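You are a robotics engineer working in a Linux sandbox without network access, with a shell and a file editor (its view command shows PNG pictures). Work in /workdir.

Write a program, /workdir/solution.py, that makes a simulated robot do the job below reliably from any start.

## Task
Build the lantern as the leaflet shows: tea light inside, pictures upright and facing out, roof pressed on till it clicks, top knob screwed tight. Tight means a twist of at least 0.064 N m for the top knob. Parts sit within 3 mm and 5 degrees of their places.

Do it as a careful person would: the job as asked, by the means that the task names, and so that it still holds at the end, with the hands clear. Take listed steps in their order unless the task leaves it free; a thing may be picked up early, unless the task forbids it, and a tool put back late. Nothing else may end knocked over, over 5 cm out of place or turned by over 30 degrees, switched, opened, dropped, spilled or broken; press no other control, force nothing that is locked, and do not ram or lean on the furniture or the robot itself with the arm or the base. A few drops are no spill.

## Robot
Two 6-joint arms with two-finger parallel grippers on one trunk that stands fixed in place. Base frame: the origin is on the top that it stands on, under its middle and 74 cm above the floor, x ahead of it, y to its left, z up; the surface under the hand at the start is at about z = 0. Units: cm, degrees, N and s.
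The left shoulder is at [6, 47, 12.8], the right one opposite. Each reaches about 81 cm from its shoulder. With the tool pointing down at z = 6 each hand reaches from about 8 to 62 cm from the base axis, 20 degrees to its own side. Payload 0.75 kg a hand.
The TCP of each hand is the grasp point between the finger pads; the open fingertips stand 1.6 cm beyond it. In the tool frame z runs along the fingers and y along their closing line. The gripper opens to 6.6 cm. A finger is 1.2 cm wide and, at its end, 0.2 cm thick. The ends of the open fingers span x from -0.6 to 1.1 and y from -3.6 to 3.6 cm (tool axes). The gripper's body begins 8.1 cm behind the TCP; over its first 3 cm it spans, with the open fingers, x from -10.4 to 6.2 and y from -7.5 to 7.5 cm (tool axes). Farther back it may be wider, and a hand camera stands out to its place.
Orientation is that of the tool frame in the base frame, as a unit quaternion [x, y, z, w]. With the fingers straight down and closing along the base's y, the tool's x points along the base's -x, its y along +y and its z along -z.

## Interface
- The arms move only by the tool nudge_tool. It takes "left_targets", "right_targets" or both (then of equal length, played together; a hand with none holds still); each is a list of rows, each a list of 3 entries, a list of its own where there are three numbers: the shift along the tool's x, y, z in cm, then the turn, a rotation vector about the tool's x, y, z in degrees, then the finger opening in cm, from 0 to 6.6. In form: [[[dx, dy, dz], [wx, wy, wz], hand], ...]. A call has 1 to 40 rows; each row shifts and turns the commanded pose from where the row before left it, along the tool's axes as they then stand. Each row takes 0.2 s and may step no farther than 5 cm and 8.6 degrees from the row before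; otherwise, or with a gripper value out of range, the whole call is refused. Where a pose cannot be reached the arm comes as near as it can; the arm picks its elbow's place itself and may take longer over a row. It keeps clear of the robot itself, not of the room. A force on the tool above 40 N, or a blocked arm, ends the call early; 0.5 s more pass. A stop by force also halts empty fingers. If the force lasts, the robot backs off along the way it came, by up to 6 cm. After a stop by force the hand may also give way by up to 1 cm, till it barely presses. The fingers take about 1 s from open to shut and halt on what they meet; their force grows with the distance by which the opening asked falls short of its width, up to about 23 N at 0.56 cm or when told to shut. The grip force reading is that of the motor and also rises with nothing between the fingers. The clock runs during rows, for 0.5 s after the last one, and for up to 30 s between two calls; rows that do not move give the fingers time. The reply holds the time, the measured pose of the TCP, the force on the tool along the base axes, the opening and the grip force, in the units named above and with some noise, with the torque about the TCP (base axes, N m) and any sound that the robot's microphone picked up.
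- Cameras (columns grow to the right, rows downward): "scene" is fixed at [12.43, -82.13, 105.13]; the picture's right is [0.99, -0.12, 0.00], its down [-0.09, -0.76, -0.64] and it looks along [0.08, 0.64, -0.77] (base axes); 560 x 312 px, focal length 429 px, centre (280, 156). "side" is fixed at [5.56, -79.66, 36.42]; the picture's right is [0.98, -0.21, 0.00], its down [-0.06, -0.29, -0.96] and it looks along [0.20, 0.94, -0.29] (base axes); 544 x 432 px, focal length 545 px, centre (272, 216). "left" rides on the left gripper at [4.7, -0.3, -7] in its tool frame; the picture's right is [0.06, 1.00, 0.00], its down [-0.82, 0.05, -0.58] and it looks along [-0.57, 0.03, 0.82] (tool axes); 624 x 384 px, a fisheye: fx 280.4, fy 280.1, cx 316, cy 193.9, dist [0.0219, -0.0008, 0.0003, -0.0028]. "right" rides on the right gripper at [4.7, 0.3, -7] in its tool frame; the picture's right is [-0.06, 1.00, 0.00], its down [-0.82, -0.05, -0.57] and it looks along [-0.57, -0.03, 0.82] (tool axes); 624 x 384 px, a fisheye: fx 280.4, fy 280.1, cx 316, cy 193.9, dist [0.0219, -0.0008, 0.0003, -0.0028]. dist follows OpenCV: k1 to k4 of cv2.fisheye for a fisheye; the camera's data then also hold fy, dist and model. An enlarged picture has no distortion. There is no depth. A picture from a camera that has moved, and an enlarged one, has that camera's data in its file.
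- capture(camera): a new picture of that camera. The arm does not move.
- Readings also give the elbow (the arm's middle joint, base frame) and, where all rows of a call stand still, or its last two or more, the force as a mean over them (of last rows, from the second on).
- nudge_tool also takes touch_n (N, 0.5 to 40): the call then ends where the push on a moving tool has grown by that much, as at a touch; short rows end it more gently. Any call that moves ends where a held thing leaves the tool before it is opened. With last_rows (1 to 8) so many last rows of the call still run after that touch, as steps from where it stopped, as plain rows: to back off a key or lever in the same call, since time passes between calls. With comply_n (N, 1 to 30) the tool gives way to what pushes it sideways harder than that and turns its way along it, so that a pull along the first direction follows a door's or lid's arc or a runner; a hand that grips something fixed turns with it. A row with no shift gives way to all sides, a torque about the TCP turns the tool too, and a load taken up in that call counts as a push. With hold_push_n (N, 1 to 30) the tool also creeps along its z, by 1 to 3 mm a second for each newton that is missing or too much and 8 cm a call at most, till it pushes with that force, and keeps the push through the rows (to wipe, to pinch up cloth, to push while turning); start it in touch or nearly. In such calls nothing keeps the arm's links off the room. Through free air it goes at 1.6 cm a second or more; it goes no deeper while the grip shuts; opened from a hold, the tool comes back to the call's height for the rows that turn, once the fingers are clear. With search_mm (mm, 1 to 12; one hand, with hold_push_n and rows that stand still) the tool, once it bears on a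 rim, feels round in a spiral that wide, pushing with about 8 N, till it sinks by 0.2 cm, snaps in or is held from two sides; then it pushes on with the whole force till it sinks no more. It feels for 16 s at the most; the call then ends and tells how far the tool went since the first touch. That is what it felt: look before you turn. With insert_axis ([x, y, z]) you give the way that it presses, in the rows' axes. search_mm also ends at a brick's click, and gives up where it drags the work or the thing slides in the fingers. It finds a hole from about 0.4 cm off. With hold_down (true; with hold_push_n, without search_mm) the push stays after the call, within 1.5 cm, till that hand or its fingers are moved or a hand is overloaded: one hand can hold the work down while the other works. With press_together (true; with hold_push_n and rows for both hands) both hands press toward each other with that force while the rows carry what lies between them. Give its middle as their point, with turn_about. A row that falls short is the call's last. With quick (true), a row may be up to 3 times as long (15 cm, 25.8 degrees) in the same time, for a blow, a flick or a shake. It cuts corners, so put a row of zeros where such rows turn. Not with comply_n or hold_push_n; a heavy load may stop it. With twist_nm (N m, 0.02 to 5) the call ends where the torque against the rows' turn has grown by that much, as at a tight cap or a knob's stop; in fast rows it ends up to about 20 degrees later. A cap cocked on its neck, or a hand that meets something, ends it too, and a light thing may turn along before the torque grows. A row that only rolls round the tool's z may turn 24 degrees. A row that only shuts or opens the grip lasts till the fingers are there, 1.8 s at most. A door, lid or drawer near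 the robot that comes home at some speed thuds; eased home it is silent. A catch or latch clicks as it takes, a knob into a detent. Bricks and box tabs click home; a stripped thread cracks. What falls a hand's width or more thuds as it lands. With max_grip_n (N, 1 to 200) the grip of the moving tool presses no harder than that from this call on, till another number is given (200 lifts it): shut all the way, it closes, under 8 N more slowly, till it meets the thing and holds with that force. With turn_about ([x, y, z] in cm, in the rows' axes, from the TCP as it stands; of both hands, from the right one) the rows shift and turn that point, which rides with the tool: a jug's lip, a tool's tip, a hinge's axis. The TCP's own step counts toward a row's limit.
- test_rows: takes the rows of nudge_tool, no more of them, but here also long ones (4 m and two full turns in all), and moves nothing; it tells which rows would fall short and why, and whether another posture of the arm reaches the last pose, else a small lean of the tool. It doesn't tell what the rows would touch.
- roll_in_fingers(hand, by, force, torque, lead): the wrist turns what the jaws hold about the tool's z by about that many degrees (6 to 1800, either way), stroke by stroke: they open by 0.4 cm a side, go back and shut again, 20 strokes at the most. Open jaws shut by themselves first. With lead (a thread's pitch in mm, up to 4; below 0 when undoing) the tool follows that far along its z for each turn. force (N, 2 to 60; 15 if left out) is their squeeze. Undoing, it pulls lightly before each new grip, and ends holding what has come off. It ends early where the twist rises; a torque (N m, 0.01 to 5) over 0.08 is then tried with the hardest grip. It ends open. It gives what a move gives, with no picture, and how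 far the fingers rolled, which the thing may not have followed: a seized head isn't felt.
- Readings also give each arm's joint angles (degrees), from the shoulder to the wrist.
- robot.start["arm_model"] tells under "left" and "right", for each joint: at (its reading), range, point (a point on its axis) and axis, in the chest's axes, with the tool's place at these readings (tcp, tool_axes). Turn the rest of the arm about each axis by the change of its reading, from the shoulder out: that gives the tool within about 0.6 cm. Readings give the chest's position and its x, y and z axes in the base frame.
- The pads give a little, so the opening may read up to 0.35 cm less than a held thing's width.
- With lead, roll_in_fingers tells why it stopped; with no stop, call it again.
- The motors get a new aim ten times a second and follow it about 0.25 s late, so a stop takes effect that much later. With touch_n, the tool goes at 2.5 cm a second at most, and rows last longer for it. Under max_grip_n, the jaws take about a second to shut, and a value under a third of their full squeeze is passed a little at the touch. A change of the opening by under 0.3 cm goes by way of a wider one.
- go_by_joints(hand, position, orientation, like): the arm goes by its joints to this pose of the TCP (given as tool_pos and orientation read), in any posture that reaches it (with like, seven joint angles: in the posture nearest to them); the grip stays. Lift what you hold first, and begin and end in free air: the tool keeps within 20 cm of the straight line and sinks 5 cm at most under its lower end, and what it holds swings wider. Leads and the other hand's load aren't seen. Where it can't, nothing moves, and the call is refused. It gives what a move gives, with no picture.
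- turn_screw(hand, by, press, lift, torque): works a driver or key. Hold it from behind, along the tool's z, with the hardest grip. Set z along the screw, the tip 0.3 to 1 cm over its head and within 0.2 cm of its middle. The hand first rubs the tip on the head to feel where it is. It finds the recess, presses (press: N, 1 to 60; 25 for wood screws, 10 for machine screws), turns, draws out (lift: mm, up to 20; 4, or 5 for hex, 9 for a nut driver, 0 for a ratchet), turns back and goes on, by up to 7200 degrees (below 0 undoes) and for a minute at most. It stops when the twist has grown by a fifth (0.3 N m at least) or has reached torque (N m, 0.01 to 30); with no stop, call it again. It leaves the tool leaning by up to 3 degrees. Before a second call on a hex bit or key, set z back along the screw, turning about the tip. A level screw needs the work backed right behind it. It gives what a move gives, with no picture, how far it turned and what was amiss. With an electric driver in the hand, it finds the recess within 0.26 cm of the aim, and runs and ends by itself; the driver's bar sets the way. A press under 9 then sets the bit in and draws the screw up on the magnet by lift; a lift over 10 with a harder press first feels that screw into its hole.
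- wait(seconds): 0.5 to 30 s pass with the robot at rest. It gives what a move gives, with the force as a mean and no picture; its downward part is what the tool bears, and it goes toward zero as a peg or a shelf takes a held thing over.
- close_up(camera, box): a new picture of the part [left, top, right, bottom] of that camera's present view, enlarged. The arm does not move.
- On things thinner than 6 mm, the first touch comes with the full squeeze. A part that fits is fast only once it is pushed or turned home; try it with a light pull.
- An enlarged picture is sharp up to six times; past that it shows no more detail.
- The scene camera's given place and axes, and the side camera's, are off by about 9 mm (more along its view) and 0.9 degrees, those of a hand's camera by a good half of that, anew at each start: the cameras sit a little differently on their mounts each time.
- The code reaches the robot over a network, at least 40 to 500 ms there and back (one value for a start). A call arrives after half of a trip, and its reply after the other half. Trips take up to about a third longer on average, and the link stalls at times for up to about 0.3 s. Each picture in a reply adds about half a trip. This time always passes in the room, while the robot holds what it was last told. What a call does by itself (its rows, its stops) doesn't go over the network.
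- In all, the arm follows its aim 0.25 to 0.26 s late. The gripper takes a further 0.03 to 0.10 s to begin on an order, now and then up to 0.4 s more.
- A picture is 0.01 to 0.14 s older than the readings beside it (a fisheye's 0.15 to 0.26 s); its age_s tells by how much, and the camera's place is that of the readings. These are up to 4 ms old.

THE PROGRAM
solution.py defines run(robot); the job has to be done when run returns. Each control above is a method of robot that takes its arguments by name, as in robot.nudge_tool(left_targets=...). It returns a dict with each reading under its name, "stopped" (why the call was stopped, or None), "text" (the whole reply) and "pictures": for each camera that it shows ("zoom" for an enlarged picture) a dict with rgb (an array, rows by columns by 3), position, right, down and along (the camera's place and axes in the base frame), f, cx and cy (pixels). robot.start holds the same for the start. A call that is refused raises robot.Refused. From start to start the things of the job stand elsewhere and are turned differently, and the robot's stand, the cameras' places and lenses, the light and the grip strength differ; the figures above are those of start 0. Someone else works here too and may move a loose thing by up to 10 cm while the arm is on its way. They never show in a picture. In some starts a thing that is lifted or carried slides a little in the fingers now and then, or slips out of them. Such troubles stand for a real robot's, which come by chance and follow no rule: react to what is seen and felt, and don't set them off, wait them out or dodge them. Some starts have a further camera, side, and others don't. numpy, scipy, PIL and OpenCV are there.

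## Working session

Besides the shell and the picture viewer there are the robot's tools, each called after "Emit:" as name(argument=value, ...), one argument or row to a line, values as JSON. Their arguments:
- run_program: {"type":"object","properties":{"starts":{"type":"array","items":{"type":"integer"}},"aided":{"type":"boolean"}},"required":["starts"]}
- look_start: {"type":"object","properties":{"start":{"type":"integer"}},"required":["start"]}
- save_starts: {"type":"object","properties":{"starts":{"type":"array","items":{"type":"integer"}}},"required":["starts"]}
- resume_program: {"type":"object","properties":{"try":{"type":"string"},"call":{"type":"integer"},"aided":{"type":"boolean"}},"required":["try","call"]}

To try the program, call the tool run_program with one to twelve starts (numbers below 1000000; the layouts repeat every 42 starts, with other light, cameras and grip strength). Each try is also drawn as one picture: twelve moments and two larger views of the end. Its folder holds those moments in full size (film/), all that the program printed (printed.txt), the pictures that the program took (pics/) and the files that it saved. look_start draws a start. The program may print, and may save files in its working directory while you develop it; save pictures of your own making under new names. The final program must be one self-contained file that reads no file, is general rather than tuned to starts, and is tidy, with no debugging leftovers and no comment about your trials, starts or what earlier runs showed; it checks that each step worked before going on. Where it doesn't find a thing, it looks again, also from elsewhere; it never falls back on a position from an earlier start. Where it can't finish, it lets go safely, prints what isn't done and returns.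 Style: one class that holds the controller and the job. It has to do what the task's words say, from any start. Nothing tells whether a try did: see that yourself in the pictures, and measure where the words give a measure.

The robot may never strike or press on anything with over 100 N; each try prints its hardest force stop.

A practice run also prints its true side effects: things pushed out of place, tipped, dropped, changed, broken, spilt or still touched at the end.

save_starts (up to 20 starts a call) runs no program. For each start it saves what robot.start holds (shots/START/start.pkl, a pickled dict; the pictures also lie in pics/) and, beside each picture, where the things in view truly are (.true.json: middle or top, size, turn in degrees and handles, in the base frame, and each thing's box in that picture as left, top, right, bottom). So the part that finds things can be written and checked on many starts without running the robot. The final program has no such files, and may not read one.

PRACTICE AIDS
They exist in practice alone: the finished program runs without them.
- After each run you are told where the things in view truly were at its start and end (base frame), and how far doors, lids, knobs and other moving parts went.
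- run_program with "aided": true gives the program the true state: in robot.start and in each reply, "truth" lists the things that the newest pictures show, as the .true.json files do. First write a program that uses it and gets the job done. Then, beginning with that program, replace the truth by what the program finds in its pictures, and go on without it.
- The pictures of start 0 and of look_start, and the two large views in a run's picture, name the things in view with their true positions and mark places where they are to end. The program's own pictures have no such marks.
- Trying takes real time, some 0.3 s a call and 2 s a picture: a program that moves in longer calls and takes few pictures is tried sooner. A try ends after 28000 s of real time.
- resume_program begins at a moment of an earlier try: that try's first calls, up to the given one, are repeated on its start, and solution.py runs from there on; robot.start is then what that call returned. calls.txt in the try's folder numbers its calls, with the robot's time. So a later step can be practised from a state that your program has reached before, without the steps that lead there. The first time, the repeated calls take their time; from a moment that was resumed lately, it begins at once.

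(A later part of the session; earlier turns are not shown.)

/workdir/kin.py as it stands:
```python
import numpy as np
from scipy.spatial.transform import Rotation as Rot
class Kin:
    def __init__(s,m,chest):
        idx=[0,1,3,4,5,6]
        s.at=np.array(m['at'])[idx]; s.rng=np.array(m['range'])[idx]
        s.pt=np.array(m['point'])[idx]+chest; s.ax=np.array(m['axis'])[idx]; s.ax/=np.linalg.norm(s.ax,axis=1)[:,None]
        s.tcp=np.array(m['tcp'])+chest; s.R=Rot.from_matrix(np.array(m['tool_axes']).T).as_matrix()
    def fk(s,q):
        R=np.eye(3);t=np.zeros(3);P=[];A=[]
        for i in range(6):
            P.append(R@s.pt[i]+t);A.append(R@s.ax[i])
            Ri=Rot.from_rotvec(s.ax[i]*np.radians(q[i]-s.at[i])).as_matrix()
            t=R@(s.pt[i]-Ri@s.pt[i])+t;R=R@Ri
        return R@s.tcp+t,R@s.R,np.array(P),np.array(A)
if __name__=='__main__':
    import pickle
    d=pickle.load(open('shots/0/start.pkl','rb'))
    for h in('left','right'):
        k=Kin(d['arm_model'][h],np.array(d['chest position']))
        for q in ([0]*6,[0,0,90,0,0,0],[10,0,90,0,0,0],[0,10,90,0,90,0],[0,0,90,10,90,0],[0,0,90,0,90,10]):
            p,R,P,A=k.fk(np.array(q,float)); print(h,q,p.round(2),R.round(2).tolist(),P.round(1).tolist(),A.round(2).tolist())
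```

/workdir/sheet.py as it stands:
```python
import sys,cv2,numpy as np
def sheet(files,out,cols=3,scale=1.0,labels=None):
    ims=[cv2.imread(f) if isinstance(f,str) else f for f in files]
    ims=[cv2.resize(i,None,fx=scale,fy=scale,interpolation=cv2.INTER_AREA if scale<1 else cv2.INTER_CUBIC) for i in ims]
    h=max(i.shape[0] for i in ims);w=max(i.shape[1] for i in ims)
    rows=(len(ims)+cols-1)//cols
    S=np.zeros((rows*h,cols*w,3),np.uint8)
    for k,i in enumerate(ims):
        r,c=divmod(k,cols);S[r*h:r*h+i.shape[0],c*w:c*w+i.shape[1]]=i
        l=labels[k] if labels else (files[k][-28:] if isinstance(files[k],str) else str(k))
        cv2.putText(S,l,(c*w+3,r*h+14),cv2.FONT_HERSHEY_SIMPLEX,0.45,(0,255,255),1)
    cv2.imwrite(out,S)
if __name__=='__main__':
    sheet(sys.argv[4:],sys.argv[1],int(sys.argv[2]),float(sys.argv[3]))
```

```bash
cd /workdir; cat $(ls -d runs/* | tail -1)/printed.txt
```

```text
right cmd [ 30. -40.  27.] err [0.25 0.38 0.15] rot err [ 0.1  0.1 -0.3] None 1.6 [5.7, 2.1, 3.7] [16.8, -19.4, 0.0, 101.7, 0.2, 97.9, 17.1]
left cmd [24.5  3.  19. ] err [ 0.09 -0.21 -0.04] rot err [ 0.3  0.  -0.2] None 3.3 [3.4, -7.0, 2.7] [67.2, 25.0, 0.0, 62.2, 0.0, 93.1, 67.0]
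left cmd [24.5  3.  19. ] err [ 0.09 -0.21 -0.05] rot err [ 0.2  0.  -0.1] None 4.1 [3.6, -7.5, 3.9] [67.2, 25.0, 0.0, 62.2, 0.0, 93.0, 67.0]
left cmd [24.5  3.  19. ] err [ 0.09 -0.21 -0.06] rot err [ 0.2  0.  -0.1] None 4.8 [2.9, -8.1, 3.8] [67.2, 25.0, 0.0, 62.2, 0.0, 93.0, 67.0]
left cmd [24.5  3.  19. ] err [ 0.09 -0.2  -0.07] rot err [ 0.3  0.  -0.1] None 5.6 [3.4, -7.0, 4.6] [67.2, 25.0, 0.0, 62.2, 0.0, 93.0, 67.0]
[24.58, 2.81, 18.91]
left cmd [24.6  3.  19. ] err [ 0.   -0.18 -0.09] rot err [ 0.3  0.  -0.1] None 8.9 [0.5, -2.1, 1.0] [67.2, 25.0, 0.0, 62.3, 0.0, 93.0, 67.0]
left cmd [24.7  3.  19. ] err [-0.09 -0.18 -0.09] rot err [ 0.3  0.  -0.1] None 9.7 [0.5, -2.0, 0.7] [67.2, 25.0, 0.0, 62.3, 0.0, 93.0, 67.0]
left cmd [24.8  3.  19. ] err [-0.09 -0.14 -0.1 ] rot err [0.3 0.  0. ] None 10.4 [0.9, -4.4, 1.6] [67.1, 25.0, 0.0, 62.3, 0.0, 93.0, 67.0]
left cmd [24.9  3.  19. ] err [-0.08 -0.08 -0.07] rot err [0.3 0.  0. ] None 11.2 [0.6, -0.7, -0.4] [66.9, 25.0, 0.0, 62.4, 0.0, 93.0, 66.8]
left cmd [25.  3. 19.] err [-0.18 -0.08 -0.07] rot err [0.3 0.  0. ] None 11.9 [-1.0, -0.5, 0.2] [66.9, 25.0, 0.0, 62.4, -0.1, 93.0, 66.8]
left cmd [25.1  3.  19. ] err [-0.16 -0.04 -0.1 ] rot err [0.3 0.  0. ] None 12.7 [-2.8, 6.3, -3.6] [66.8, 25.0, 0.0, 62.4, -0.1, 92.9, 66.7]
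left cmd [25.  3. 19.] err [-0.06 -0.03 -0.08] rot err [0.3 0.  0. ] None 13.4 [-2.5, 6.4, -3.7] [66.8, 25.0, 0.0, 62.3, -0.1, 93.0, 66.7]
left cmd [24.9  3.  19. ] err [ 0.04 -0.04 -0.08] rot err [0.3 0.  0. ] None 14.2 [1.0, -1.7, 0.4] [66.8, 25.0, 0.0, 62.3, -0.1, 93.0, 66.7]
left cmd [24.8  3.  19. ] err [ 0.13 -0.03 -0.09] rot err [0.3 0.  0. ] None 15.0 [5.6, -7.5, 3.7] [66.8, 25.0, 0.0, 62.3, -0.1, 93.0, 66.7]
left cmd [24.7  3.  19. ] err [ 0.23 -0.02 -0.1 ] rot err [0.3 0.  0. ] None 15.7 [3.4, -7.8, 3.9] [66.8, 25.0, 0.0, 62.4, -0.1, 93.0, 66.7]
left cmd [24.6  3.  19. ] err [ 0.22 -0.06 -0.1 ] rot err [0.3 0.  0. ] None 16.5 [3.0, -8.2, 2.8] [66.9, 25.0, 0.0, 62.4, -0.1, 93.0, 66.8]
left cmd [24.5  3.  19. ] err [ 0.21  0.   -0.36] rot err [0.6 0.2 0. ] None 17.2 [5.4, -11.0, 3.9] [67.0, 25.0, 0.0, 62.9, -0.1, 92.8, 67.0]
left cmd [24.5  3.1 19. ] err [ 0.2  -0.1  -0.38] rot err [0.6 0.2 0. ] None 18.0 [4.3, -11.9, 3.4] [67.0, 24.9, 0.0, 63.0, -0.1, 92.8, 67.0]
left cmd [24.5  3.2 19. ] err [ 0.15 -0.12 -0.53] rot err [0.8 0.2 0. ] None 18.7 [5.6, -12.9, 4.1] [67.0, 24.9, 0.0, 63.2, -0.1, 92.7, 67.0]
left cmd [24.5  3.3 19. ] err [ 0.11 -0.16 -0.72] rot err [1.  0.3 0. ] None 19.5 [6.3, -14.8, 4.2] [67.0, 24.9, 0.0, 63.7, -0.1, 92.5, 67.0]
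left cmd [24.5  3.4 19. ] err [ 0.04 -0.11 -0.73] rot err [1.1 0.3 0. ] None 20.3 [5.4, -14.6, 3.9] [67.0, 24.5, 0.0, 64.3, -0.1, 92.3, 67.0]
left cmd [24.5  3.5 19. ] err [ 0.02 -0.17 -0.73] rot err [1.1 0.3 0. ] None 21.0 [5.9, -14.8, 2.9] [67.0, 24.4, 0.0, 64.5, -0.1, 92.2, 67.0]
left cmd [24.5  3.6 19. ] err [-0.01 -0.15 -0.7 ] rot err [1.  0.3 0. ] None 21.8 [5.0, -14.3, 3.7] [67.0, 24.1, 0.0, 64.9, -0.1, 92.1, 67.0]
left cmd [24.5  3.5 19. ] err [-0.01 -0.04 -0.69] rot err [1.  0.3 0. ] None 22.5 [1.8, -5.4, 0.2] [67.0, 24.1, 0.0, 64.9, -0.1, 92.1, 67.0]
left cmd [24.5  3.4 19. ] err [-0.01  0.06 -0.67] rot err [1.  0.3 0. ] None 23.3 [-1.9, 1.0, -5.0] [67.0, 24.1, 0.0, 64.9, -0.1, 92.1, 67.0]
left cmd [24.5  3.3 19. ] err [ 0.04  0.08 -0.44] rot err [0.7 0.2 0. ] None 24.0 [-1.5, 4.9, -5.3] [67.0, 24.0, 0.0, 64.5, -0.1, 92.2, 67.0]
left cmd [24.5  3.2 19. ] err [ 0.06  0.09 -0.24] rot err [0.5 0.1 0. ] None 24.8 [-3.9, 7.0, -4.7] [67.0, 24.0, 0.0, 64.2, -0.1, 92.3, 67.0]
left cmd [24.5  3.1 19. ] err [ 0.08  0.17 -0.12] rot err [0.3 0.  0. ] None 25.6 [-3.2, 8.3, -5.0] [67.0, 24.0, 0.0, 63.9, -0.1, 92.4, 67.0]
left cmd [24.5  3.  19. ] err [ 0.09  0.26 -0.1 ] rot err [0.3 0.  0. ] None 26.3 [-3.0, 7.8, -4.2] [67.0, 24.0, 0.0, 63.8, -0.1, 92.4, 67.0]
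left cmd [24.5  3.  19.1] err [ 0.09  0.22 -0.1 ] rot err [0.2 0.  0. ] None 27.1 [-3.5, 8.7, -3.8] [67.0, 24.0, 0.0, 63.7, -0.1, 92.5, 67.0]
left cmd [24.5  3.  19.2] err [ 0.08  0.21 -0.08] rot err [0.2 0.  0. ] None 27.8 [-3.5, 9.6, -6.5] [67.0, 24.1, 0.0, 63.4, -0.1, 92.7, 67.0]
left cmd [24.5  3.  19.3] err [ 0.1   0.18 -0.  ] rot err [ 0.1 -0.1  0. ] None 28.6 [-3.8, 9.8, -4.4] [67.0, 24.1, 0.0, 63.1, -0.1, 92.9, 67.0]
left cmd [24.5  3.  19.4] err [ 0.02  0.17 -0.06] rot err [0.2 0.  0. ] None 29.3 [-3.4, 9.3, -5.1] [67.1, 24.1, 0.0, 63.0, -0.1, 93.1, 67.1]
left cmd [24.5  3.  19.5] err [ 0.04  0.18 -0.09] rot err [ 0.2 -0.1  0. ] None 30.1 [-4.4, 10.4, -4.9] [67.1, 24.1, 0.0, 62.8, -0.1, 93.2, 67.1]
left cmd [24.5  3.  19.6] err [0.02 0.17 0.03] rot err [ 0.1 -0.1  0. ] None 30.8 [-4.4, 10.3, -5.0] [67.1, 24.1, 0.0, 62.4, -0.1, 93.6, 67.1]
left cmd [24.5  3.  19.5] err [0.02 0.17 0.14] rot err [ 0.1 -0.1  0. ] None 31.6 [-2.5, 5.9, -2.9] [67.1, 24.1, 0.0, 62.4, -0.1, 93.7, 67.1]
left cmd [24.5  3.  19.4] err [0.02 0.16 0.24] rot err [ 0.1 -0.1  0. ] None 32.4 [-2.0, 3.2, -0.1] [67.1, 24.1, 0.0, 62.4, -0.1, 93.7, 67.1]
left cmd [24.5  3.  19.3] err [0.03 0.13 0.34] rot err [ 0.  -0.1  0. ] None 33.1 [-0.6, -0.6, 2.1] [67.1, 24.1, 0.0, 62.4, -0.1, 93.6, 67.1]
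left cmd [24.5  3.  19.2] err [0.05 0.08 0.36] rot err [-0.1 -0.2  0. ] None 33.9 [2.4, -4.6, 4.2] [67.1, 24.1, 0.0, 62.5, -0.1, 93.3, 67.1]
left cmd [24.5  3.  19.1] err [0.06 0.09 0.26] rot err [ 0.  -0.1  0. ] None 34.6 [2.3, -5.2, 4.1] [67.1, 24.1, 0.0, 62.8, -0.1, 93.0, 67.1]
left cmd [24.5  3.  19. ] err [0.06 0.08 0.34] rot err [ 0.  -0.1  0. ] None 35.4 [1.0, -2.5, 4.0] [67.1, 24.1, 0.0, 62.9, -0.1, 92.9, 67.1]
left cmd [24.5  3.  22. ] err [-0.05  0.26  0.16] rot err [ 0.  -0.2 -0.1] None 36.3 [-3.7, 12.6, -5.9] [67.2, 24.3, 0.0, 57.1, -0.1, 98.5, 67.0]
left cmd [24.5  3.  19. ] err [0.07 0.04 0.04] rot err [0.2 0.  0. ] None 37.3 [3.1, -6.7, 4.4] [67.1, 24.4, 0.0, 63.0, -0.1, 92.8, 67.1]
left cmd [26.5  3.  19. ] err [-0.14  0.21  0.1 ] rot err [ 0.  -0.1  0.2] None 38.0 [-5.2, 11.6, -4.7] [65.1, 25.5, 0.0, 61.1, -0.1, 93.3, 65.2]
left cmd [24.5  3.  19. ] err [-0.2  -0.03 -0.68] rot err [ 1.   0.3 -0.2] None 38.8 [5.6, -13.8, 3.4] [67.5, 24.9, 0.0, 63.5, -0.1, 92.6, 67.2]
left cmd [24.5  3.  22. ] err [-0.27  0.12 -0.69] rot err [ 0.6  0.1 -0.2] None 39.8 [-2.5, 5.2, -5.1] [67.5, 24.8, 0.0, 58.1, -0.1, 97.8, 67.2]
left cmd [24.5  3.  19. ] err [-0.17 -0.11 -0.42] rot err [ 0.6  0.1 -0.2] None 40.7 [4.0, -9.8, 3.2] [67.5, 24.8, 0.0, 63.3, -0.1, 92.5, 67.3]
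left cmd [26.5  3.  19. ] err [-0.21  0.2   0.04] rot err [-0.1 -0.2  0.2] None 41.5 [-4.5, 11.4, -3.4] [65.2, 25.5, 0.0, 61.4, -0.1, 93.1, 65.3]
left cmd [24.5  3.  19. ] err [-0.04 -0.14 -0.85] rot err [ 1.   0.3 -0.2] None 42.2 [5.5, -15.0, 4.1] [67.3, 25.4, 0.0, 63.2, -0.1, 92.5, 67.1]
left cmd [24.5  3.  22. ] err [-0.09 -0.07 -0.02] rot err [ 0.1 -0.1 -0.1] None 43.2 [-4.7, 9.9, -6.0] [67.4, 25.1, 0.0, 56.3, -0.1, 98.7, 67.2]
left cmd [24.5  3.  19. ] err [-0.01 -0.23 -0.35] rot err [ 0.5  0.1 -0.1] None 44.1 [4.9, -10.1, 3.6] [67.3, 25.2, 0.0, 62.5, -0.1, 92.8, 67.2]
left cmd [26.5  3.  19. ] err [-0.08 -0.02  0.03] rot err [ 0.  -0.1  0.2] None 44.9 [-4.9, 11.7, -5.6] [65.1, 26.2, 0.0, 60.2, -0.1, 93.7, 65.3]
left cmd [24.5  3.  19. ] err [-0.01 -0.28 -0.7 ] rot err [ 1.   0.3 -0.3] None 45.6 [5.3, -14.7, 4.0] [67.4, 25.7, 0.0, 62.4, -0.1, 93.0, 67.1]
```

```bash
cd /workdir; cat > solution.py <<'E'
import numpy as np, cv2, json, pickle
from scipy.spatial.transform import Rotation as Rot
def pose(r,h):
    return np.array(r[h+'_tool_pos'],float), Rot.from_quat(r[h+'_orientation'])
def down(yaw,tilt=0):
    return Rot.from_euler('z',yaw,degrees=True)*Rot.from_quat([0,1,0,0])*Rot.from_euler('y',tilt,degrees=True)
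def run(robot):
    r=robot.start
    cmd={h:pose(r,h) for h in('left','right')}
    log=[]
    def go(h,p,R,g=6.6,step=2.5,still=0,tag=''):
        p0,R0=cmd[h]; p=np.array(p,float)
        rv=(R0.inv()*R).as_rotvec(degrees=True)
        n=int(max(1,np.ceil(np.linalg.norm(p-p0)/step),np.ceil(np.linalg.norm(rv)/6)))
        rows=[];Rc=R0
        for i in range(n):
            rows.append([list(Rc.inv().apply((p-p0)/n)),list(rv/n),g]); Rc=Rc*Rot.from_rotvec(rv/n,degrees=True)
        rows+=[[[0,0,0],[0,0,0],g]]*still
        r=robot.nudge_tool(**{h+'_targets':rows})
        cmd[h]=(p,R)
        log.append((tag,p,R.as_quat(),{k:v for k,v in r.items() if k!='pictures'}))
        return r
    r=go('right',[30,-40,27],down(0))
    p=np.array([24.5,3,19.])
    r=go('left',p,down(0),still=4)
    for i in range(6):
        go('left',p+[0,4,0],down(0),still=4,tag='A'); go('left',p,down(0),still=4,tag='A')
    for i in range(6):
        go('left',p+[0,4,0],down(0),step=0.3,still=4,tag='B'); go('left',p,down(0),step=0.3,still=4,tag='B')
    for i in range(6):
        go('left',p+[0,0,4],down(0),still=4,tag='C'); go('left',p,down(0),still=4,tag='C')
    for i in range(6):
        go('left',p+[4,0,0],down(0),still=4,tag='D'); go('left',p,down(0),still=4,tag='D')
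    for i in range(25):
        p=p+[0,0.1,0]; go('left',p,down(0),still=4,tag='E')
    for i in range(25):
        p=p-[0,0.1,0]; go('left',p,down(0),still=4,tag='F')
    pickle.dump(log,open('log.pkl','wb'))
E
cat >> kin.py <<'E'
def ik(k,p,R,q):
    q=np.array(q,float)
    for it in range(30):
        p0,R0,P,A=k.fk(q)
        e=np.r_[p-p0,Rot.from_matrix(R@R0.T).as_rotvec()*20]
        J=np.r_[np.cross(A,p0-P).T,A.T*20]
        q+=np.degrees(np.clip(np.linalg.solve(J.T@J+1e-4*np.eye(6),J.T@e),-.3,.3))
        if np.linalg.norm(e)<1e-5:break
    return q
def jac(k,q):
    p0,R0,P,A=k.fk(q); return np.r_[np.cross(A,p0-P).T/100,A.T]
E
cat > an1.py <<'E'
import pickle,sys,glob
from kin import *
np.set_printoptions(suppress=True,linewidth=200,precision=2)
d=pickle.load(open('shots/0/start.pkl','rb'))
k=Kin(d['arm_model']['left'],np.array(d['chest position']))
log=pickle.load(open(glob.glob(sorted(glob.glob('runs/*'))[-1]+'/**/log.pkl',recursive=True)[0],'rb'))
for tag,p,Q,r in log[1:]:
    q=np.array(r['left_joint angles'])[[0,1,3,4,5,6]]
    qc=ik(k,p,Rot.from_quat(Q).as_matrix(),q)
    tau=jac(k,q).T@np.r_[r['left_wrist_force'],r['left_wrist_torque']]
    print(tag,p,np.array(r['left_tool_pos'])-p,(q-qc).round(1),tau)
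E
```

```text
(no output)
```

Emit:
run_program(
  starts=[0],
)

```text
start 0: the program ran to its end; ended at 195 s after 100 calls; force stops 0; side effects: none; picture: runs/005_start0/film.png
truly, at the start (base frame, cm): electric tea light middle [20.2, 13.3, 2.0], turned -21.0 degrees; picture panel middle [29.5, 25.0, 4.4], turned -90.0 degrees; picture panel middle [29.5, 15.0, 4.4], turned -90.0 degrees; picture panel middle [29.5, -15.0, 4.4], turned -90.0 degrees; picture panel middle [29.5, -25.0, 4.4], turned -90.0 degrees; lantern roof middle [19.6, 35.7, 2.8], turned -87.0 degrees; top knob middle [21.4, -32.0, 1.7], turned -175.0 degrees; lantern frame middle [24.5, 0.0, 5.1], turned -90.0 degrees; leaflet middle [56.3, -7.1, 13.3], turned -93.0 degrees
truly, at the end (base frame, cm): electric tea light middle [20.2, 13.3, 2.0], turned -21.0 degrees; picture panel middle [29.5, 25.0, 4.4], turned -90.0 degrees; picture panel middle [29.5, 15.0, 4.4], turned -90.0 degrees; picture panel middle [29.5, -15.0, 4.4], turned -90.0 degrees; picture panel middle [29.5, -25.0, 4.4], turned -90.0 degrees; lantern roof middle [19.6, 35.7, 2.8], turned -87.0 degrees; top knob middle [21.4, -32.0, 1.7], turned -175.0 degrees; lantern frame middle [24.5, 0.0, 5.1], turned -90.0 degrees; leaflet middle [56.3, -7.1, 13.3], turned -93.0 degrees; stock carton middle [61.5, -54.0, 5.5], turned -85.0 degrees
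```

```bash
cd /workdir; python3 an1.py
```

```text
 [24.5  3.  19. ] [ 0.05 -0.22 -0.05] [ 0.1  0.7 -1.  -0.   0.6 -0.2] [-0.08 -0.59 -2.04 -0.01 -1.31 -0.05]
A [24.5  7.  19. ] [-0.06 -0.22 -0.55] [ 0.2  1.1 -0.5 -0.   0.4  0.4] [ 0.29 -0.45 -3.46  0.16 -2.31  0.01]
A [24.5  3.  19. ] [-0.06  0.17  0.17] [ 0.  -0.5  0.5 -0.  -0.1 -0.1] [-0.25  1.26  3.22 -0.09  2.08 -0.01]
A [24.5  7.  19. ] [-0.02 -0.07 -0.55] [ 0.   0.8 -0.1 -0.   0.2  0.2] [ 0.8  -0.3  -3.45  0.44 -2.35  0.03]
A [24.5  3.  19. ] [-0.07  0.2   0.11] [ 0.  -0.5  0.7 -0.  -0.2 -0.1] [ 0.22  1.18  3.41  0.12  2.17 -0.01]
A [24.5  7.  19. ] [-0.03 -0.26 -0.57] [ 0.2  1.2 -0.6 -0.   0.4  0.3] [-0.04 -0.19 -3.54  0.02 -2.52  0.01]
A [24.5  3.  19. ] [0.13 0.16 0.17] [-0.2 -0.3  0.2 -0.1  0.  -0.3] [-0.33  1.01  3.14 -0.11  2.09  0.  ]
A [24.5  7.  19. ] [-0.01 -0.13 -0.56] [ 0.1  1.  -0.3 -0.   0.3  0.2] [-0.15 -0.59 -3.47 -0.04 -2.23  0.05]
A [24.5  3.  19. ] [-0.05  0.21  0.44] [ 0.  -0.5  0.1 -0.1  0.4 -0.2] [-0.05  1.46  3.62  0.01  2.19 -0.01]
A [24.5  7.  19. ] [ 0.01 -0.12 -0.39] [ 0.1  1.  -0.6 -0.   0.6  0.2] [ 0.43  0.04 -3.18  0.23 -2.34  0.01]
A [24.5  3.  19. ] [0.16 0.17 0.25] [-0.2 -0.3 -0.  -0.1  0.2 -0.4] [ 0.1   1.57  3.54  0.07  2.09 -0.04]
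A [24.5  7.  19. ] [ 0.04 -0.26 -0.49] [ 0.1  1.3 -0.9 -0.1  0.6  0.3] [ 0.05 -0.11 -3.28  0.03 -2.35  0.02]
A [24.5  3.  19. ] [-0.09  0.15  0.19] [ 0.1 -0.4  0.4 -0.1  0.  -0.1] [ 0.21  1.24  3.4   0.09  2.09 -0.04]
B [24.5  7.  19. ] [ 0.07 -0.15 -0.55] [ 0.   1.1 -0.5 -0.1  0.4  0.1] [ 0.1  -0.04 -3.27  0.07 -2.38  0.04]
B [24.5  3.  19. ] [-0.04  0.27  0.23] [-0.1 -0.7  0.8 -0.1 -0.1 -0.1] [-0.24  0.8   3.32 -0.06  2.28 -0.01]
B [24.5  7.  19. ] [-0.06 -0.12 -0.44] [ 0.1  0.9 -0.5 -0.1  0.5  0.2] [-0.02 -0.11 -3.24  0.   -2.34  0.04]
B [24.5  3.  19. ] [0.08 0.25 0.07] [-0.2 -0.5  0.7 -0.1 -0.2 -0.2] [ 0.12  0.77  3.29  0.08  2.28 -0.02]
B [24.5  7.  19. ] [-0.07 -0.11 -0.56] [ 0.2  0.8 -0.1 -0.1  0.2  0.2] [ 0.24 -0.28 -3.36  0.12 -2.32 -0.04]
B [24.5  3.  19. ] [0.08 0.23 0.09] [-0.1 -0.5  0.7 -0.1 -0.2 -0.2] [-0.24  1.29  3.44 -0.07  2.15  0.  ]
B [24.5  7.  19. ] [-0.04 -0.02 -0.54] [ 0.1  0.7 -0.  -0.1  0.2  0.1] [ 0.19 -0.63 -3.35  0.05 -2.12  0.02]
B [24.5  3.  19. ] [0.13 0.15 0.13] [-0.2 -0.3  0.3 -0.1 -0.1 -0.2] [-0.21  1.07  3.55 -0.05  2.35  0.02]
B [24.5  7.  19. ] [-0.03 -0.16 -0.6 ] [ 0.1  1.  -0.3 -0.1  0.3  0.2] [ 0.15  0.02 -3.14  0.07 -2.31  0.01]
B [24.5  3.  19. ] [0.09 0.08 0.15] [-0.1 -0.2 -0.  -0.1  0.1 -0.1] [-0.24  1.54  3.72 -0.09  2.28 -0.02]
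B [24.5  7.  19. ] [-0.02 -0.06 -0.43] [ 0.1  0.8 -0.3 -0.1  0.5  0.1] [ 0.37 -0.16 -3.23  0.18 -2.29  0.04]
B [24.5  3.  19. ] [0.07 0.2  0.21] [-0.1 -0.4  0.3 -0.1  0.  -0.2] [-0.2   0.73  3.07 -0.06  2.12 -0.04]
C [24.5  3.  23. ] [-0.01  0.21  0.24] [ 0.  -0.5  0.4 -0.1  0.1 -0.1] [-0.31  1.32  3.49 -0.11  2.43 -0.04]
C [24.5  3.  19. ] [ 0.11 -0.03 -0.48] [-0.1  0.8 -0.3 -0.1  0.4 -0.1] [ 0.   -0.61 -3.27  0.01 -2.36 -0.  ]
C [24.5  3.  23. ] [0.01 0.18 0.1 ] [ 0.  -0.5  0.6 -0.1 -0.2 -0.1] [0.02 1.13 3.31 0.02 2.33 0.04]
C [24.5  3.  19. ] [ 0.12 -0.04 -0.48] [-0.1  0.8 -0.3 -0.1  0.3 -0.1] [-0.09 -0.55 -2.98 -0.01 -2.15  0.02]
C [24.5  3.  23. ] [-0.01  0.12  0.1 ] [ 0.  -0.4  0.5 -0.1 -0.1  0. ] [-0.15  1.31  3.49 -0.04  2.39  0.03]
C [24.5  3.  19. ] [ 0.09 -0.07 -0.71] [ 0.   0.9 -0.1 -0.1  0.1  0. ] [-0.16 -0.68 -3.43 -0.05 -2.47 -0.01]
C [24.5  3.  23. ] [-0.07  0.1   0.22] [ 0.1 -0.3 -0.  -0.1  0.2  0. ] [-0.18  1.13  3.21 -0.07  2.24 -0.04]
C [24.5  3.  19. ] [-0.01 -0.02 -0.66] [ 0.   0.8 -0.  -0.1  0.2  0.1] [-0.24 -0.44 -3.76 -0.12 -2.89 -0.02]
C [24.5  3.  23. ] [-0.15  0.2   0.02] [ 0.1 -0.5  0.9 -0.1 -0.1  0.1] [-0.54  1.1   2.6  -0.22  1.65  0.  ]
C [24.5  3.  19. ] [-0.02 -0.09 -0.25] [ 0.1  0.8 -0.7 -0.1  0.6  0.1] [-0.45 -1.08 -3.33 -0.17 -2.17  0.03]
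C [24.5  3.  23. ] [-0.15  0.15 -0.02] [ 0.1 -0.5  1.  -0.1 -0.3  0.1] [0.07 1.62 3.14 0.02 1.87 0.  ]
C [24.5  3.  19. ] [-0.03 -0.06 -0.44] [ 0.1  0.7 -0.3 -0.1  0.4  0.1] [ 0.12 -0.44 -3.02  0.04 -2.26  0.03]
D [28.5  3.  19. ] [0.05 0.27 0.21] [-0.1 -0.6  0.6 -0.1 -0.   0.1] [-0.13  1.42  3.64 -0.06  2.45  0.01]
D [24.5  3.  19. ] [-0.01 -0.05 -0.74] [ 0.1  0.9  0.1 -0.1  0.1 -0.1] [-0.41 -0.48 -3.89 -0.18 -3.03 -0.  ]
D [28.5  3.  19. ] [-0.13  0.26  0.26] [-0.  -0.8  0.8 -0.1 -0.1  0.2] [0.09 1.38 3.43 0.05 2.24 0.02]
D [24.5  3.  19. ] [ 0.04 -0.01 -0.6 ] [ 0.   0.8 -0.1 -0.1  0.3 -0.2] [-0.3  -0.4  -3.7  -0.09 -2.86 -0.04]
D [28.5  3.  19. ] [-0.02  0.26  0.07] [-0.1 -0.7  1.  -0.1 -0.4  0.1] [0.12 1.48 3.76 0.05 2.52 0.02]
D [24.5  3.  19. ] [-0.07 -0.13 -0.73] [ 0.2  1.  -0.1 -0.1  0.2  0. ] [-0.21 -0.43 -3.64 -0.08 -2.78 -0.06]
D [28.5  3.  19. ] [-0.42  0.14  0.04] [ 0.4 -0.9  1.5 -0.1 -0.7  0.6] [-0.21  1.01  3.19 -0.11  2.26  0.04]
D [24.5  3.  19. ] [-0.29  0.02 -1.03] [ 0.3  0.6  1.2 -0.1 -0.6  0.1] [ 0.53 -0.43 -3.57  0.2  -2.69 -0.05]
D [28.5  3.  19. ] [-0.15  0.13 -0.05] [ 0.1 -0.6  1.2 -0.1 -0.6  0.3] [-0.5   1.41  3.64 -0.23  2.41  0.  ]
D [24.5  3.  19. ] [-0.05 -0.23 -0.97] [ 0.2  1.2 -0.  -0.1 -0.1 -0.1] [ 0.14 -0.85 -4.15  0.07 -3.01 -0.04]
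D [28.5  3.  19. ] [-0.16  0.06  0.05] [ 0.2 -0.4  0.6 -0.1 -0.2  0.3] [ 0.12  1.42  3.48  0.04  2.28 -0.03]
D [24.5  3.  19. ] [-0.04 -0.32 -0.65] [ 0.3  1.5 -1.1 -0.1  0.7  0. ] [ 0.2  -0.17 -3.15  0.09 -2.61 -0.02]
E [24.5  3.1 19. ] [-0.11 -0.32 -0.75] [ 0.3  1.5 -0.8 -0.1  0.4  0.1] [ 0.29 -0.79 -4.01  0.12 -2.95  0.01]
E [24.5  3.2 19. ] [-0.11 -0.35 -0.72] [ 0.3  1.5 -0.9 -0.1  0.5  0.1] [-0.13 -0.58 -3.7  -0.06 -2.79 -0.03]
E [24.5  3.3 19. ] [-0.12 -0.28 -0.67] [ 0.3  1.3 -0.8 -0.1  0.5  0.2] [ 0.17 -0.82 -3.96  0.08 -2.89  0.05]
E [24.5  3.4 19. ] [-0.19 -0.18 -0.64] [ 0.3  1.1 -0.4 -0.1  0.4  0.2] [ 0.21 -0.9  -3.84  0.08 -2.68  0.02]
E [24.5  3.5 19. ] [-0.2  -0.18 -0.62] [ 0.3  1.1 -0.5 -0.1  0.5  0.3] [ 0.17 -0.77 -3.77  0.08 -2.7   0.06]
E [24.5  3.6 19. ] [-0.11 -0.24 -0.6 ] [ 0.3  1.2 -0.8 -0.1  0.6  0.3] [ 0.29 -0.47 -3.74  0.12 -2.83  0.04]
E [24.5  3.7 19. ] [-0.13 -0.28 -0.62] [ 0.3  1.2 -0.7 -0.1  0.5  0.3] [-0.28 -0.38 -3.29 -0.13 -2.44 -0.  ]
E [24.5  3.8 19. ] [-0.17 -0.31 -0.68] [ 0.4  1.3 -0.7 -0.1  0.4  0.3] [-0.21 -0.65 -3.84 -0.05 -2.8   0.04]
E [24.5  3.9 19. ] [-0.17 -0.22 -0.71] [ 0.3  1.1 -0.3 -0.1  0.3  0.4] [ 0.1  -0.46 -3.5   0.08 -2.59  0.04]
E [24.5  4.  19. ] [-0.11 -0.21 -0.67] [ 0.3  1.1 -0.3 -0.1  0.3  0.2] [ 0.4  -0.29 -3.73  0.2  -2.87  0.03]
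E [24.5  4.1 19. ] [-0.15 -0.17 -0.66] [ 0.3  1.  -0.2 -0.1  0.3  0.3] [ 0.4  -0.29 -3.62  0.15 -2.75  0.02]
E [24.5  4.2 19. ] [-0.2  -0.21 -0.69] [ 0.4  1.1 -0.3 -0.1  0.3  0.3] [-0.02 -0.02 -3.35  0.03 -2.65  0.06]
E [24.5  4.3 19. ] [-0.19 -0.29 -0.61] [ 0.4  1.1 -0.5 -0.1  0.3  0.4] [ 0.22 -0.18 -3.36  0.1  -2.66  0.05]
E [24.5  4.4 19. ] [-0.07 -0.23 -0.62] [ 0.3  1.2 -0.6 -0.1  0.4  0.2] [ 0.28 -0.53 -3.59  0.19 -2.58  0.04]
E [24.5  4.5 19. ] [-0.11 -0.22 -0.64] [ 0.3  1.2 -0.5 -0.1  0.4  0.3] [-0.21 -0.39 -3.53 -0.09 -2.57  0.01]
E [24.5  4.6 19. ] [-0.12 -0.16 -0.62] [ 0.3  1.  -0.3 -0.1  0.3  0.2] [ 0.03 -0.3  -3.4   0.05 -2.53  0.04]
E [24.5  4.7 19. ] [ 0.01 -0.11 -0.58] [ 0.1  1.  -0.4 -0.1  0.3  0.2] [ 0.57  0.08 -3.19  0.27 -2.54 -0.  ]
E [24.5  4.8 19. ] [ 0.01 -0.2  -0.57] [ 0.2  1.1 -0.6 -0.1  0.4  0.2] [-0.25 -0.47 -3.2  -0.12 -2.29  0.01]
E [24.5  4.9 19. ] [-0.02 -0.21 -0.57] [ 0.1  1.1 -0.6 -0.1  0.4  0.2] [ 0.42 -0.35 -3.43  0.17 -2.51  0.02]
E [24.5  5.  19. ] [-0.03 -0.21 -0.67] [ 0.2  1.2 -0.6 -0.1  0.4  0.2] [ 0.61 -0.21 -3.65  0.27 -2.77  0.03]
E [24.5  5.1 19. ] [-0.03 -0.22 -0.64] [ 0.2  1.2 -0.6 -0.1  0.5  0.3] [-0.05 -0.29 -3.44 -0.02 -2.52  0.01]
E [24.5  5.2 19. ] [-0.01 -0.21 -0.7 ] [ 0.2  1.2 -0.5 -0.1  0.3  0.2] [ 0.59 -0.   -3.32  0.26 -2.57  0.03]
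E [24.5  5.3 19. ] [-0.05 -0.18 -0.63] [ 0.2  1.1 -0.4 -0.1  0.3  0.3] [ 0.24 -0.16 -3.19  0.09 -2.38  0.02]
E [24.5  5.4 19. ] [-0.1  -0.18 -0.65] [ 0.3  1.  -0.2 -0.1  0.2  0.3] [-0.11 -0.28 -3.4  -0.07 -2.45  0.03]
E [24.5  5.5 19. ] [-0.1  -0.17 -0.68] [ 0.2  1.  -0.2 -0.1  0.1  0.3] [ 0.43 -0.49 -3.53  0.17 -2.46  0.03]
F [24.5  5.4 19. ] [-0.1  -0.06 -0.66] [ 0.2  0.7  0.2 -0.1 -0.   0.2] [ 0.14  0.02 -2.55  0.05 -2.04  0.04]
F [24.5  5.3 19. ] [-0.07  0.05 -0.64] [ 0.1  0.5  0.5 -0.1 -0.1  0.2] [-0.12  1.22  0.61 -0.06 -0.26 -0.01]
F [24.5  5.2 19. ] [-0.03  0.09 -0.44] [ 0.1  0.3  0.5 -0.1 -0.1  0.1] [-0.06  1.78  2.1  -0.04  0.55 -0.01]
F [24.5  5.1 19. ] [ 0.03  0.12 -0.21] [-0.1  0.1  0.3 -0.1 -0.   0.1] [0.22 1.16 1.91 0.12 0.76 0.03]
F [24.5  5.  19. ] [ 0.02  0.18 -0.11] [-0.1 -0.1  0.4 -0.1 -0.   0. ] [-0.1   1.    2.46 -0.04  1.31  0.  ]
F [24.5  4.9 19. ] [ 0.04  0.25 -0.03] [-0.2 -0.3  0.6 -0.1 -0.1 -0. ] [ 0.03  1.26  2.85  0.05  1.49 -0.01]
F [24.5  4.8 19. ] [0.08 0.27 0.14] [-0.1 -0.5  0.5 -0.1 -0.1 -0.1] [-0.21  1.27  3.29 -0.09  1.87  0.01]
F [24.5  4.7 19. ] [0.11 0.32 0.19] [-0.2 -0.6  0.6 -0.1 -0.1 -0.1] [-0.26  0.9   3.26 -0.11  2.06 -0.02]
F [24.5  4.6 19. ] [0.1  0.26 0.17] [-0.2 -0.5  0.6 -0.1 -0.1 -0.1] [-0.8   1.04  3.24 -0.36  1.95 -0.01]
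F [24.5  4.5 19. ] [0.11 0.29 0.23] [-0.3 -0.5  0.5 -0.1  0.  -0.1] [-0.24  0.8   3.34 -0.09  2.22 -0.03]
F [24.5  4.4 19. ] [0.11 0.22 0.18] [-0.2 -0.4  0.3 -0.1 -0.  -0.1] [-0.09  0.88  3.18 -0.07  2.01 -0.02]
F [24.5  4.3 19. ] [0.12 0.18 0.17] [-0.2 -0.3  0.2 -0.1 -0.  -0. ] [-0.01  0.87  2.95 -0.01  1.84 -0.05]
F [24.5  4.2 19. ] [0.11 0.2  0.15] [-0.2 -0.3  0.3 -0.1 -0.  -0.1] [-0.13  1.57  3.67 -0.03  2.08 -0.01]
F [24.5  4.1 19. ] [0.12 0.23 0.13] [-0.2 -0.4  0.5 -0.1 -0.1 -0.1] [-0.25  1.    3.22 -0.11  2.   -0.03]
F [24.5  4.  19. ] [0.15 0.22 0.09] [-0.2 -0.4  0.5 -0.1 -0.3 -0.2] [-0.3   1.31  3.54 -0.09  2.12  0.01]
F [24.5  3.9 19. ] [0.05 0.12 0.1 ] [-0.1 -0.3  0.4 -0.1 -0.2 -0. ] [-0.08  0.88  3.03 -0.03  1.9  -0.05]
F [24.5  3.8 19. ] [0.05 0.21 0.11] [-0.1 -0.5  0.7 -0.1 -0.3 -0.1] [-0.15  0.6   2.62 -0.09  1.76 -0.07]
F [24.5  3.7 19. ] [0.07 0.22 0.15] [-0.2 -0.5  0.5 -0.1 -0.1 -0.1] [ 0.01  1.12  3.48  0.03  2.2  -0.04]
F [24.5  3.6 19. ] [0.05 0.24 0.14] [-0.1 -0.4  0.4 -0.1 -0.  -0.1] [-0.33  0.71  2.99 -0.15  2.05 -0.01]
F [24.5  3.5 19. ] [0.05 0.15 0.21] [-0.1 -0.3  0.2 -0.1  0.1 -0. ] [-0.16  0.46  1.98 -0.05  1.39 -0.01]
F [24.5  3.4 19. ] [0.08 0.16 0.17] [-0.1 -0.3  0.2 -0.1  0.  -0.1] [ 0.06  1.22  3.48  0.02  2.18 -0.01]
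F [24.5  3.3 19. ] [0.1  0.14 0.14] [-0.2 -0.2  0.2 -0.1 -0.  -0.1] [-0.29  1.18  3.58 -0.1   2.31 -0.03]
F [24.5  3.2 19. ] [0.1  0.22 0.15] [-0.2 -0.4  0.5 -0.1 -0.1 -0.2] [-0.41  1.28  3.12 -0.14  1.86 -0.02]
F [24.5  3.1 19. ] [0.09 0.18 0.13] [-0.2 -0.3  0.3 -0.1 -0.1 -0.1] [-0.45  1.62  3.7  -0.17  2.18  0.  ]
F [24.5  3.  19. ] [0.09 0.21 0.21] [-0.2 -0.4  0.4 -0.1  0.  -0.2] [-0.14  1.07  3.43 -0.04  2.22 -0.04]
```

```bash
cd /workdir; cat > base.py <<'E'
import numpy as np, cv2, json, pickle
from scipy.spatial.transform import Rotation as Rot
def pose(r,h):
    return np.array(r[h+'_tool_pos'],float), Rot.from_quat(r[h+'_orientation'])
def down(yaw,tilt=0,roll=0):
    return Rot.from_euler('z',yaw,degrees=True)*Rot.from_quat([0,1,0,0])*Rot.from_euler('y',tilt,degrees=True)*Rot.from_euler('x',roll,degrees=True)
def proj(pic,P):
    d=np.atleast_2d(P)-pic['position']; c=np.c_[d@pic['right'],d@pic['down'],d@pic['along']]
    if pic.get('model')=='fisheye':
        r=np.hypot(c[:,0],c[:,1])+1e-9; t=np.arctan2(r,c[:,2]); k=pic['dist']
        s=t*(1+k[0]*t**2+k[1]*t**4+k[2]*t**6+k[3]*t**8)/r
        return np.c_[pic['cx']+pic['f']*s*c[:,0],pic['cy']+pic['fy']*s*c[:,1]]
    return np.c_[pic['cx']+pic['f']*c[:,0]/c[:,2],pic['cy']+pic['f']*c[:,1]/c[:,2]]
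class B:
    def __init__(s,robot):
        s.robot=robot; s.r=robot.start; s.cmd={h:pose(s.r,h) for h in('left','right')}; s.g={h:6.6 for h in s.cmd}; s.log=[]
        s.cams={c:{k:v for k,v in p.items() if k!='rgb'} for c,p in s.r['pictures'].items()}
    def go(s,h,p,R,g=None,step=2.5,still=2,**kw):
        if g is not None: s.g[h]=g
        p0,R0=s.cmd[h]; p=np.array(p,float)
        rv=(R0.inv()*R).as_rotvec(degrees=True)
        n=int(max(1,np.ceil(np.linalg.norm(p-p0)/step),np.ceil(np.linalg.norm(rv)/6)))
        rows=[];Rc=R0
        for i in range(n):
            rows.append([list(Rc.inv().apply((p-p0)/n)),list(rv/n),s.g[h]]); Rc=Rc*Rot.from_rotvec(rv/n,degrees=True)
        rows+=[[[0,0,0],[0,0,0],s.g[h]]]*still
        r=s.r=s.robot.nudge_tool(**{h+'_targets':rows},**kw)
        s.cmd[h]=(p,R)
        q,Q=pose(r,h)
        if np.linalg.norm(q-p)>1.5 or r['stopped'] or 'out of reach' in r['text']:
            print('!!',r['text']); s.cmd[h]=(q,Q)
        print(h,'cmd',p.round(2),'err',(q-p).round(2),(Q*R.inv()).as_rotvec(degrees=True).round(1),r['clock'],r[h+'_opening'],r[h+'_finger_force'],r[h+'_wrist_force'])
        return r
    def cap(s,c,tag=''):
        r=s.robot.capture(camera=c); p=r['pictures'][c]; s.cams[c]=p; s.log.append((tag,c,p,{k:v for k,v in s.r.items() if k!='pictures'},{k:v for k,v in r.items() if k!='pictures'})); return p
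    def zoom(s,c,P,half,tag='',box=None):
        if box is None:
            u=proj(s.cams[c],np.array(P,float))[0]; W,H=s.cams[c]['rgb'].shape[1::-1]
            u=np.clip(u,half,[W-half,H-half]); box=[int(u[0]-half),int(u[1]-half),int(u[0]+half),int(u[1]+half)]
        r=s.robot.close_up(camera=c,box=box); p=r['pictures']['zoom']; p['box']=box; s.log.append((tag,c,p,{k:v for k,v in s.r.items() if k!='pictures'},None)); return p
    def save(s): pickle.dump(s.log,open('log.pkl','wb'))
E
cp base.py solution.py; cat >> solution.py <<'E'
def run(robot):
    b=B(robot)
    b.go('right',[30,-40,27],down(0))
    b.go('left',[28,3,22],down(0))
    F=np.array([24.5,0,0])
    for yaw,off,z in[(0,0,16),(0,-3,13.5),(-90,0,16),(-45,0,16),(-135,0,18),(45,0,18)]:
        R=down(yaw); b.go('left',F+R.apply([-off,0,0])+[0,0,z],R)
        b.cap('left','frame')
        b.zoom('left',None,0,'frame',box=[166,0,466,260])
        if yaw in(0,-90):
            c=F+R.apply([-3.8,3.8,0])+[0,0,9.8]
            b.zoom('left',c,55,'post')
            c=F+R.apply([-3.8,-3.8,0])+[0,0,9.8]
            b.zoom('left',c,55,'post')
    b.go('left',[25,22,18],down(0))
    b.cap('left','rack'); b.zoom('left',None,0,'rack',box=[116,0,516,260])
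    b.go('left',[29.5,20,16],down(-90))
    b.cap('left','rack'); b.zoom('left',None,0,'rack',box=[166,0,466,260])
    b.go('left',[26,20,16],down(-170))
    b.cap('left','rack'); b.zoom('left',None,0,'rack',box=[116,0,516,260])
    b.go('left',[36,0,20],down(0,-10))
    b.go('left',[32,25,25],down(0))
    b.cap('side')
    b.zoom('side',None,0,box=[383,100,543,230]);b.zoom('side',None,0,box=[383,200,543,350])
    b.zoom('side',None,0,box=[240,205,330,277]);b.zoom('side',None,0,box=[205,200,295,272])
    b.save()
E
```

```text
(no output)
```

Emit:
run_program(
  starts=[0],
)

```text
start 0: the program ran to its end; ended at 47 s after 42 calls; force stops 0; side effects: none; picture: runs/006_start0/film.png
truly, at the start (base frame, cm): electric tea light middle [20.2, 13.3, 2.0], turned -21.0 degrees; picture panel middle [29.5, 25.0, 4.4], turned -90.0 degrees; picture panel middle [29.5, 15.0, 4.4], turned -90.0 degrees; picture panel middle [29.5, -15.0, 4.4], turned -90.0 degrees; picture panel middle [29.5, -25.0, 4.4], turned -90.0 degrees; lantern roof middle [19.6, 35.7, 2.8], turned -87.0 degrees; top knob middle [21.4, -32.0, 1.7], turned -175.0 degrees; lantern frame middle [24.5, 0.0, 5.1], turned -90.0 degrees; leaflet middle [56.3, -7.1, 13.3], turned -93.0 degrees
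truly, at the end (base frame, cm): electric tea light middle [20.2, 13.3, 2.0], turned -21.0 degrees; picture panel middle [29.5, 25.0, 4.4], turned -90.0 degrees; picture panel middle [29.5, 15.0, 4.4], turned -90.0 degrees; picture panel middle [29.5, -15.0, 4.4], turned -90.0 degrees; picture panel middle [29.5, -25.0, 4.4], turned -90.0 degrees; lantern roof middle [19.6, 35.7, 2.8], turned -87.0 degrees; top knob middle [21.4, -32.0, 1.7], turned -175.0 degrees; lantern frame middle [24.5, 0.0, 5.1], turned -90.0 degrees; stock carton middle [61.5, -54.0, 5.5], turned -85.0 degrees; leaflet middle [56.3, -7.1, 13.3], turned -93.0 degrees
right cmd [ 30. -40.  27.] err [0.22 0.4  0.14] [0.2 0.1 0.1] 2.0 6.59 0.1 [6.9, 2.6, 3.9]
left cmd [28.  3. 22.] err [-0.12  0.01  0.46] [-0.1 -0.1 -0.1] 3.7 6.6 0.0 [1.0, -2.5, 3.8]
left cmd [24.5  0.  16. ] err [ 0.05 -0.06  0.71] [-0.1 -0.2 -0.1] 5.5 6.6 0.1 [0.1, -1.4, 5.0]
left cmd [21.5  0.  13.5] err [ 0.06 -0.   -0.85] [1.1 0.2 0. ] 7.2 6.6 0.1 [5.0, -14.2, 0.4]
left cmd [24.5  0.  16. ] err [-0.23  0.09  0.23] [ 0.1 -0.4  0.2] 11.5 6.6 0.1 [-5.5, 13.1, -3.8]
left cmd [24.5  0.  16. ] err [-0.18  0.03  0.15] [-0.  -0.4 -0.4] 14.3 6.6 0.1 [-3.6, 7.3, -3.0]
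left cmd [24.5  0.  18. ] err [-0.12  0.06 -0.16] [ 0.2 -0.2 -0.2] 18.5 6.6 0.0 [-3.5, 8.3, -5.3]
left cmd [24.5  0.  18. ] err [-0.09 -0.02 -0.34] [ 0.5 -0.  -0.1] 25.6 6.6 0.0 [-2.0, 7.1, -4.2]
left cmd [25. 22. 18.] err [ 0.02  0.06 -0.14] [ 0.2  0.1 -0.1] 28.5 6.6 0.1 [4.8, -6.8, 2.8]
left cmd [29.5 20.  16. ] err [-0.28  0.28  0.23] [-0.2 -0.2 -0.1] 32.6 6.6 0.0 [-4.2, 5.1, -1.0]
left cmd [26. 20. 16.] err [-0.03  0.02 -0.03] [0.4 0.2 0.6] 36.5 6.6 0.1 [5.8, -7.4, 1.7]
left cmd [36.  0. 20.] err [0.08 0.12 0.08] [ 0.   0.1 -0.2] 43.5 6.6 0.1 [-8.3, 13.7, -6.0]
left cmd [32. 25. 25.] err [ 0.04 -0.25 -0.16] [-0.2  0.1  0. ] 46.6 6.6 0.1 [7.4, -6.1, 2.4]
```

```bash
cd /workdir; R=$(ls -d runs/* | tail -1); ls $R $R/pics | grep -v json; cat $R/printed.txt | grep -v '^[a-z_ ]*:'; python3 sheet.py tmp/a.png 3 0.8 $(ls $R/pics/*zoom.png | head -9)
```

```text
runs/006_start0:
calls.txt
film
film.png
log.pkl
pics
printed.txt
solution.py

runs/006_start0/pics:
000_left.png
000_right.png
000_scene.png
000_side.png
005_left.png
006_zoom.png
007_zoom.png
008_zoom.png
010_left.png
011_zoom.png
012_zoom.png
013_zoom.png
016_left.png
017_zoom.png
018_zoom.png
019_zoom.png
021_left.png
022_zoom.png
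025_left.png
026_zoom.png
029_left.png
030_zoom.png
032_left.png
033_zoom.png
036_left.png
037_zoom.png
039_left.png
040_zoom.png
044_side.png
045_zoom.png
046_zoom.png
047_zoom.png
048_zoom.png
right cmd [ 30. -40.  27.] err [0.22 0.4  0.14] [0.2 0.1 0.1] 2.0 6.59 0.1 [6.9, 2.6, 3.9]
left cmd [28.  3. 22.] err [-0.12  0.01  0.46] [-0.1 -0.1 -0.1] 3.7 6.6 0.0 [1.0, -2.5, 3.8]
left cmd [24.5  0.  16. ] err [ 0.05 -0.06  0.71] [-0.1 -0.2 -0.1] 5.5 6.6 0.1 [0.1, -1.4, 5.0]
left cmd [21.5  0.  13.5] err [ 0.06 -0.   -0.85] [1.1 0.2 0. ] 7.2 6.6 0.1 [5.0, -14.2, 0.4]
left cmd [24.5  0.  16. ] err [-0.23  0.09  0.23] [ 0.1 -0.4  0.2] 11.5 6.6 0.1 [-5.5, 13.1, -3.8]
left cmd [24.5  0.  16. ] err [-0.18  0.03  0.15] [-0.  -0.4 -0.4] 14.3 6.6 0.1 [-3.6, 7.3, -3.0]
left cmd [24.5  0.  18. ] err [-0.12  0.06 -0.16] [ 0.2 -0.2 -0.2] 18.5 6.6 0.0 [-3.5, 8.3, -5.3]
left cmd [24.5  0.  18. ] err [-0.09 -0.02 -0.34] [ 0.5 -0.  -0.1] 25.6 6.6 0.0 [-2.0, 7.1, -4.2]
left cmd [25. 22. 18.] err [ 0.02  0.06 -0.14] [ 0.2  0.1 -0.1] 28.5 6.6 0.1 [4.8, -6.8, 2.8]
left cmd [29.5 20.  16. ] err [-0.28  0.28  0.23] [-0.2 -0.2 -0.1] 32.6 6.6 0.0 [-4.2, 5.1, -1.0]
left cmd [26. 20. 16.] err [-0.03  0.02 -0.03] [0.4 0.2 0.6] 36.5 6.6 0.1 [5.8, -7.4, 1.7]
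left cmd [36.  0. 20.] err [0.08 0.12 0.08] [ 0.   0.1 -0.2] 43.5 6.6 0.1 [-8.3, 13.7, -6.0]
left cmd [32. 25. 25.] err [ 0.04 -0.25 -0.16] [-0.2  0.1  0. ] 46.6 6.6 0.1 [7.4, -6.1, 2.4]
```

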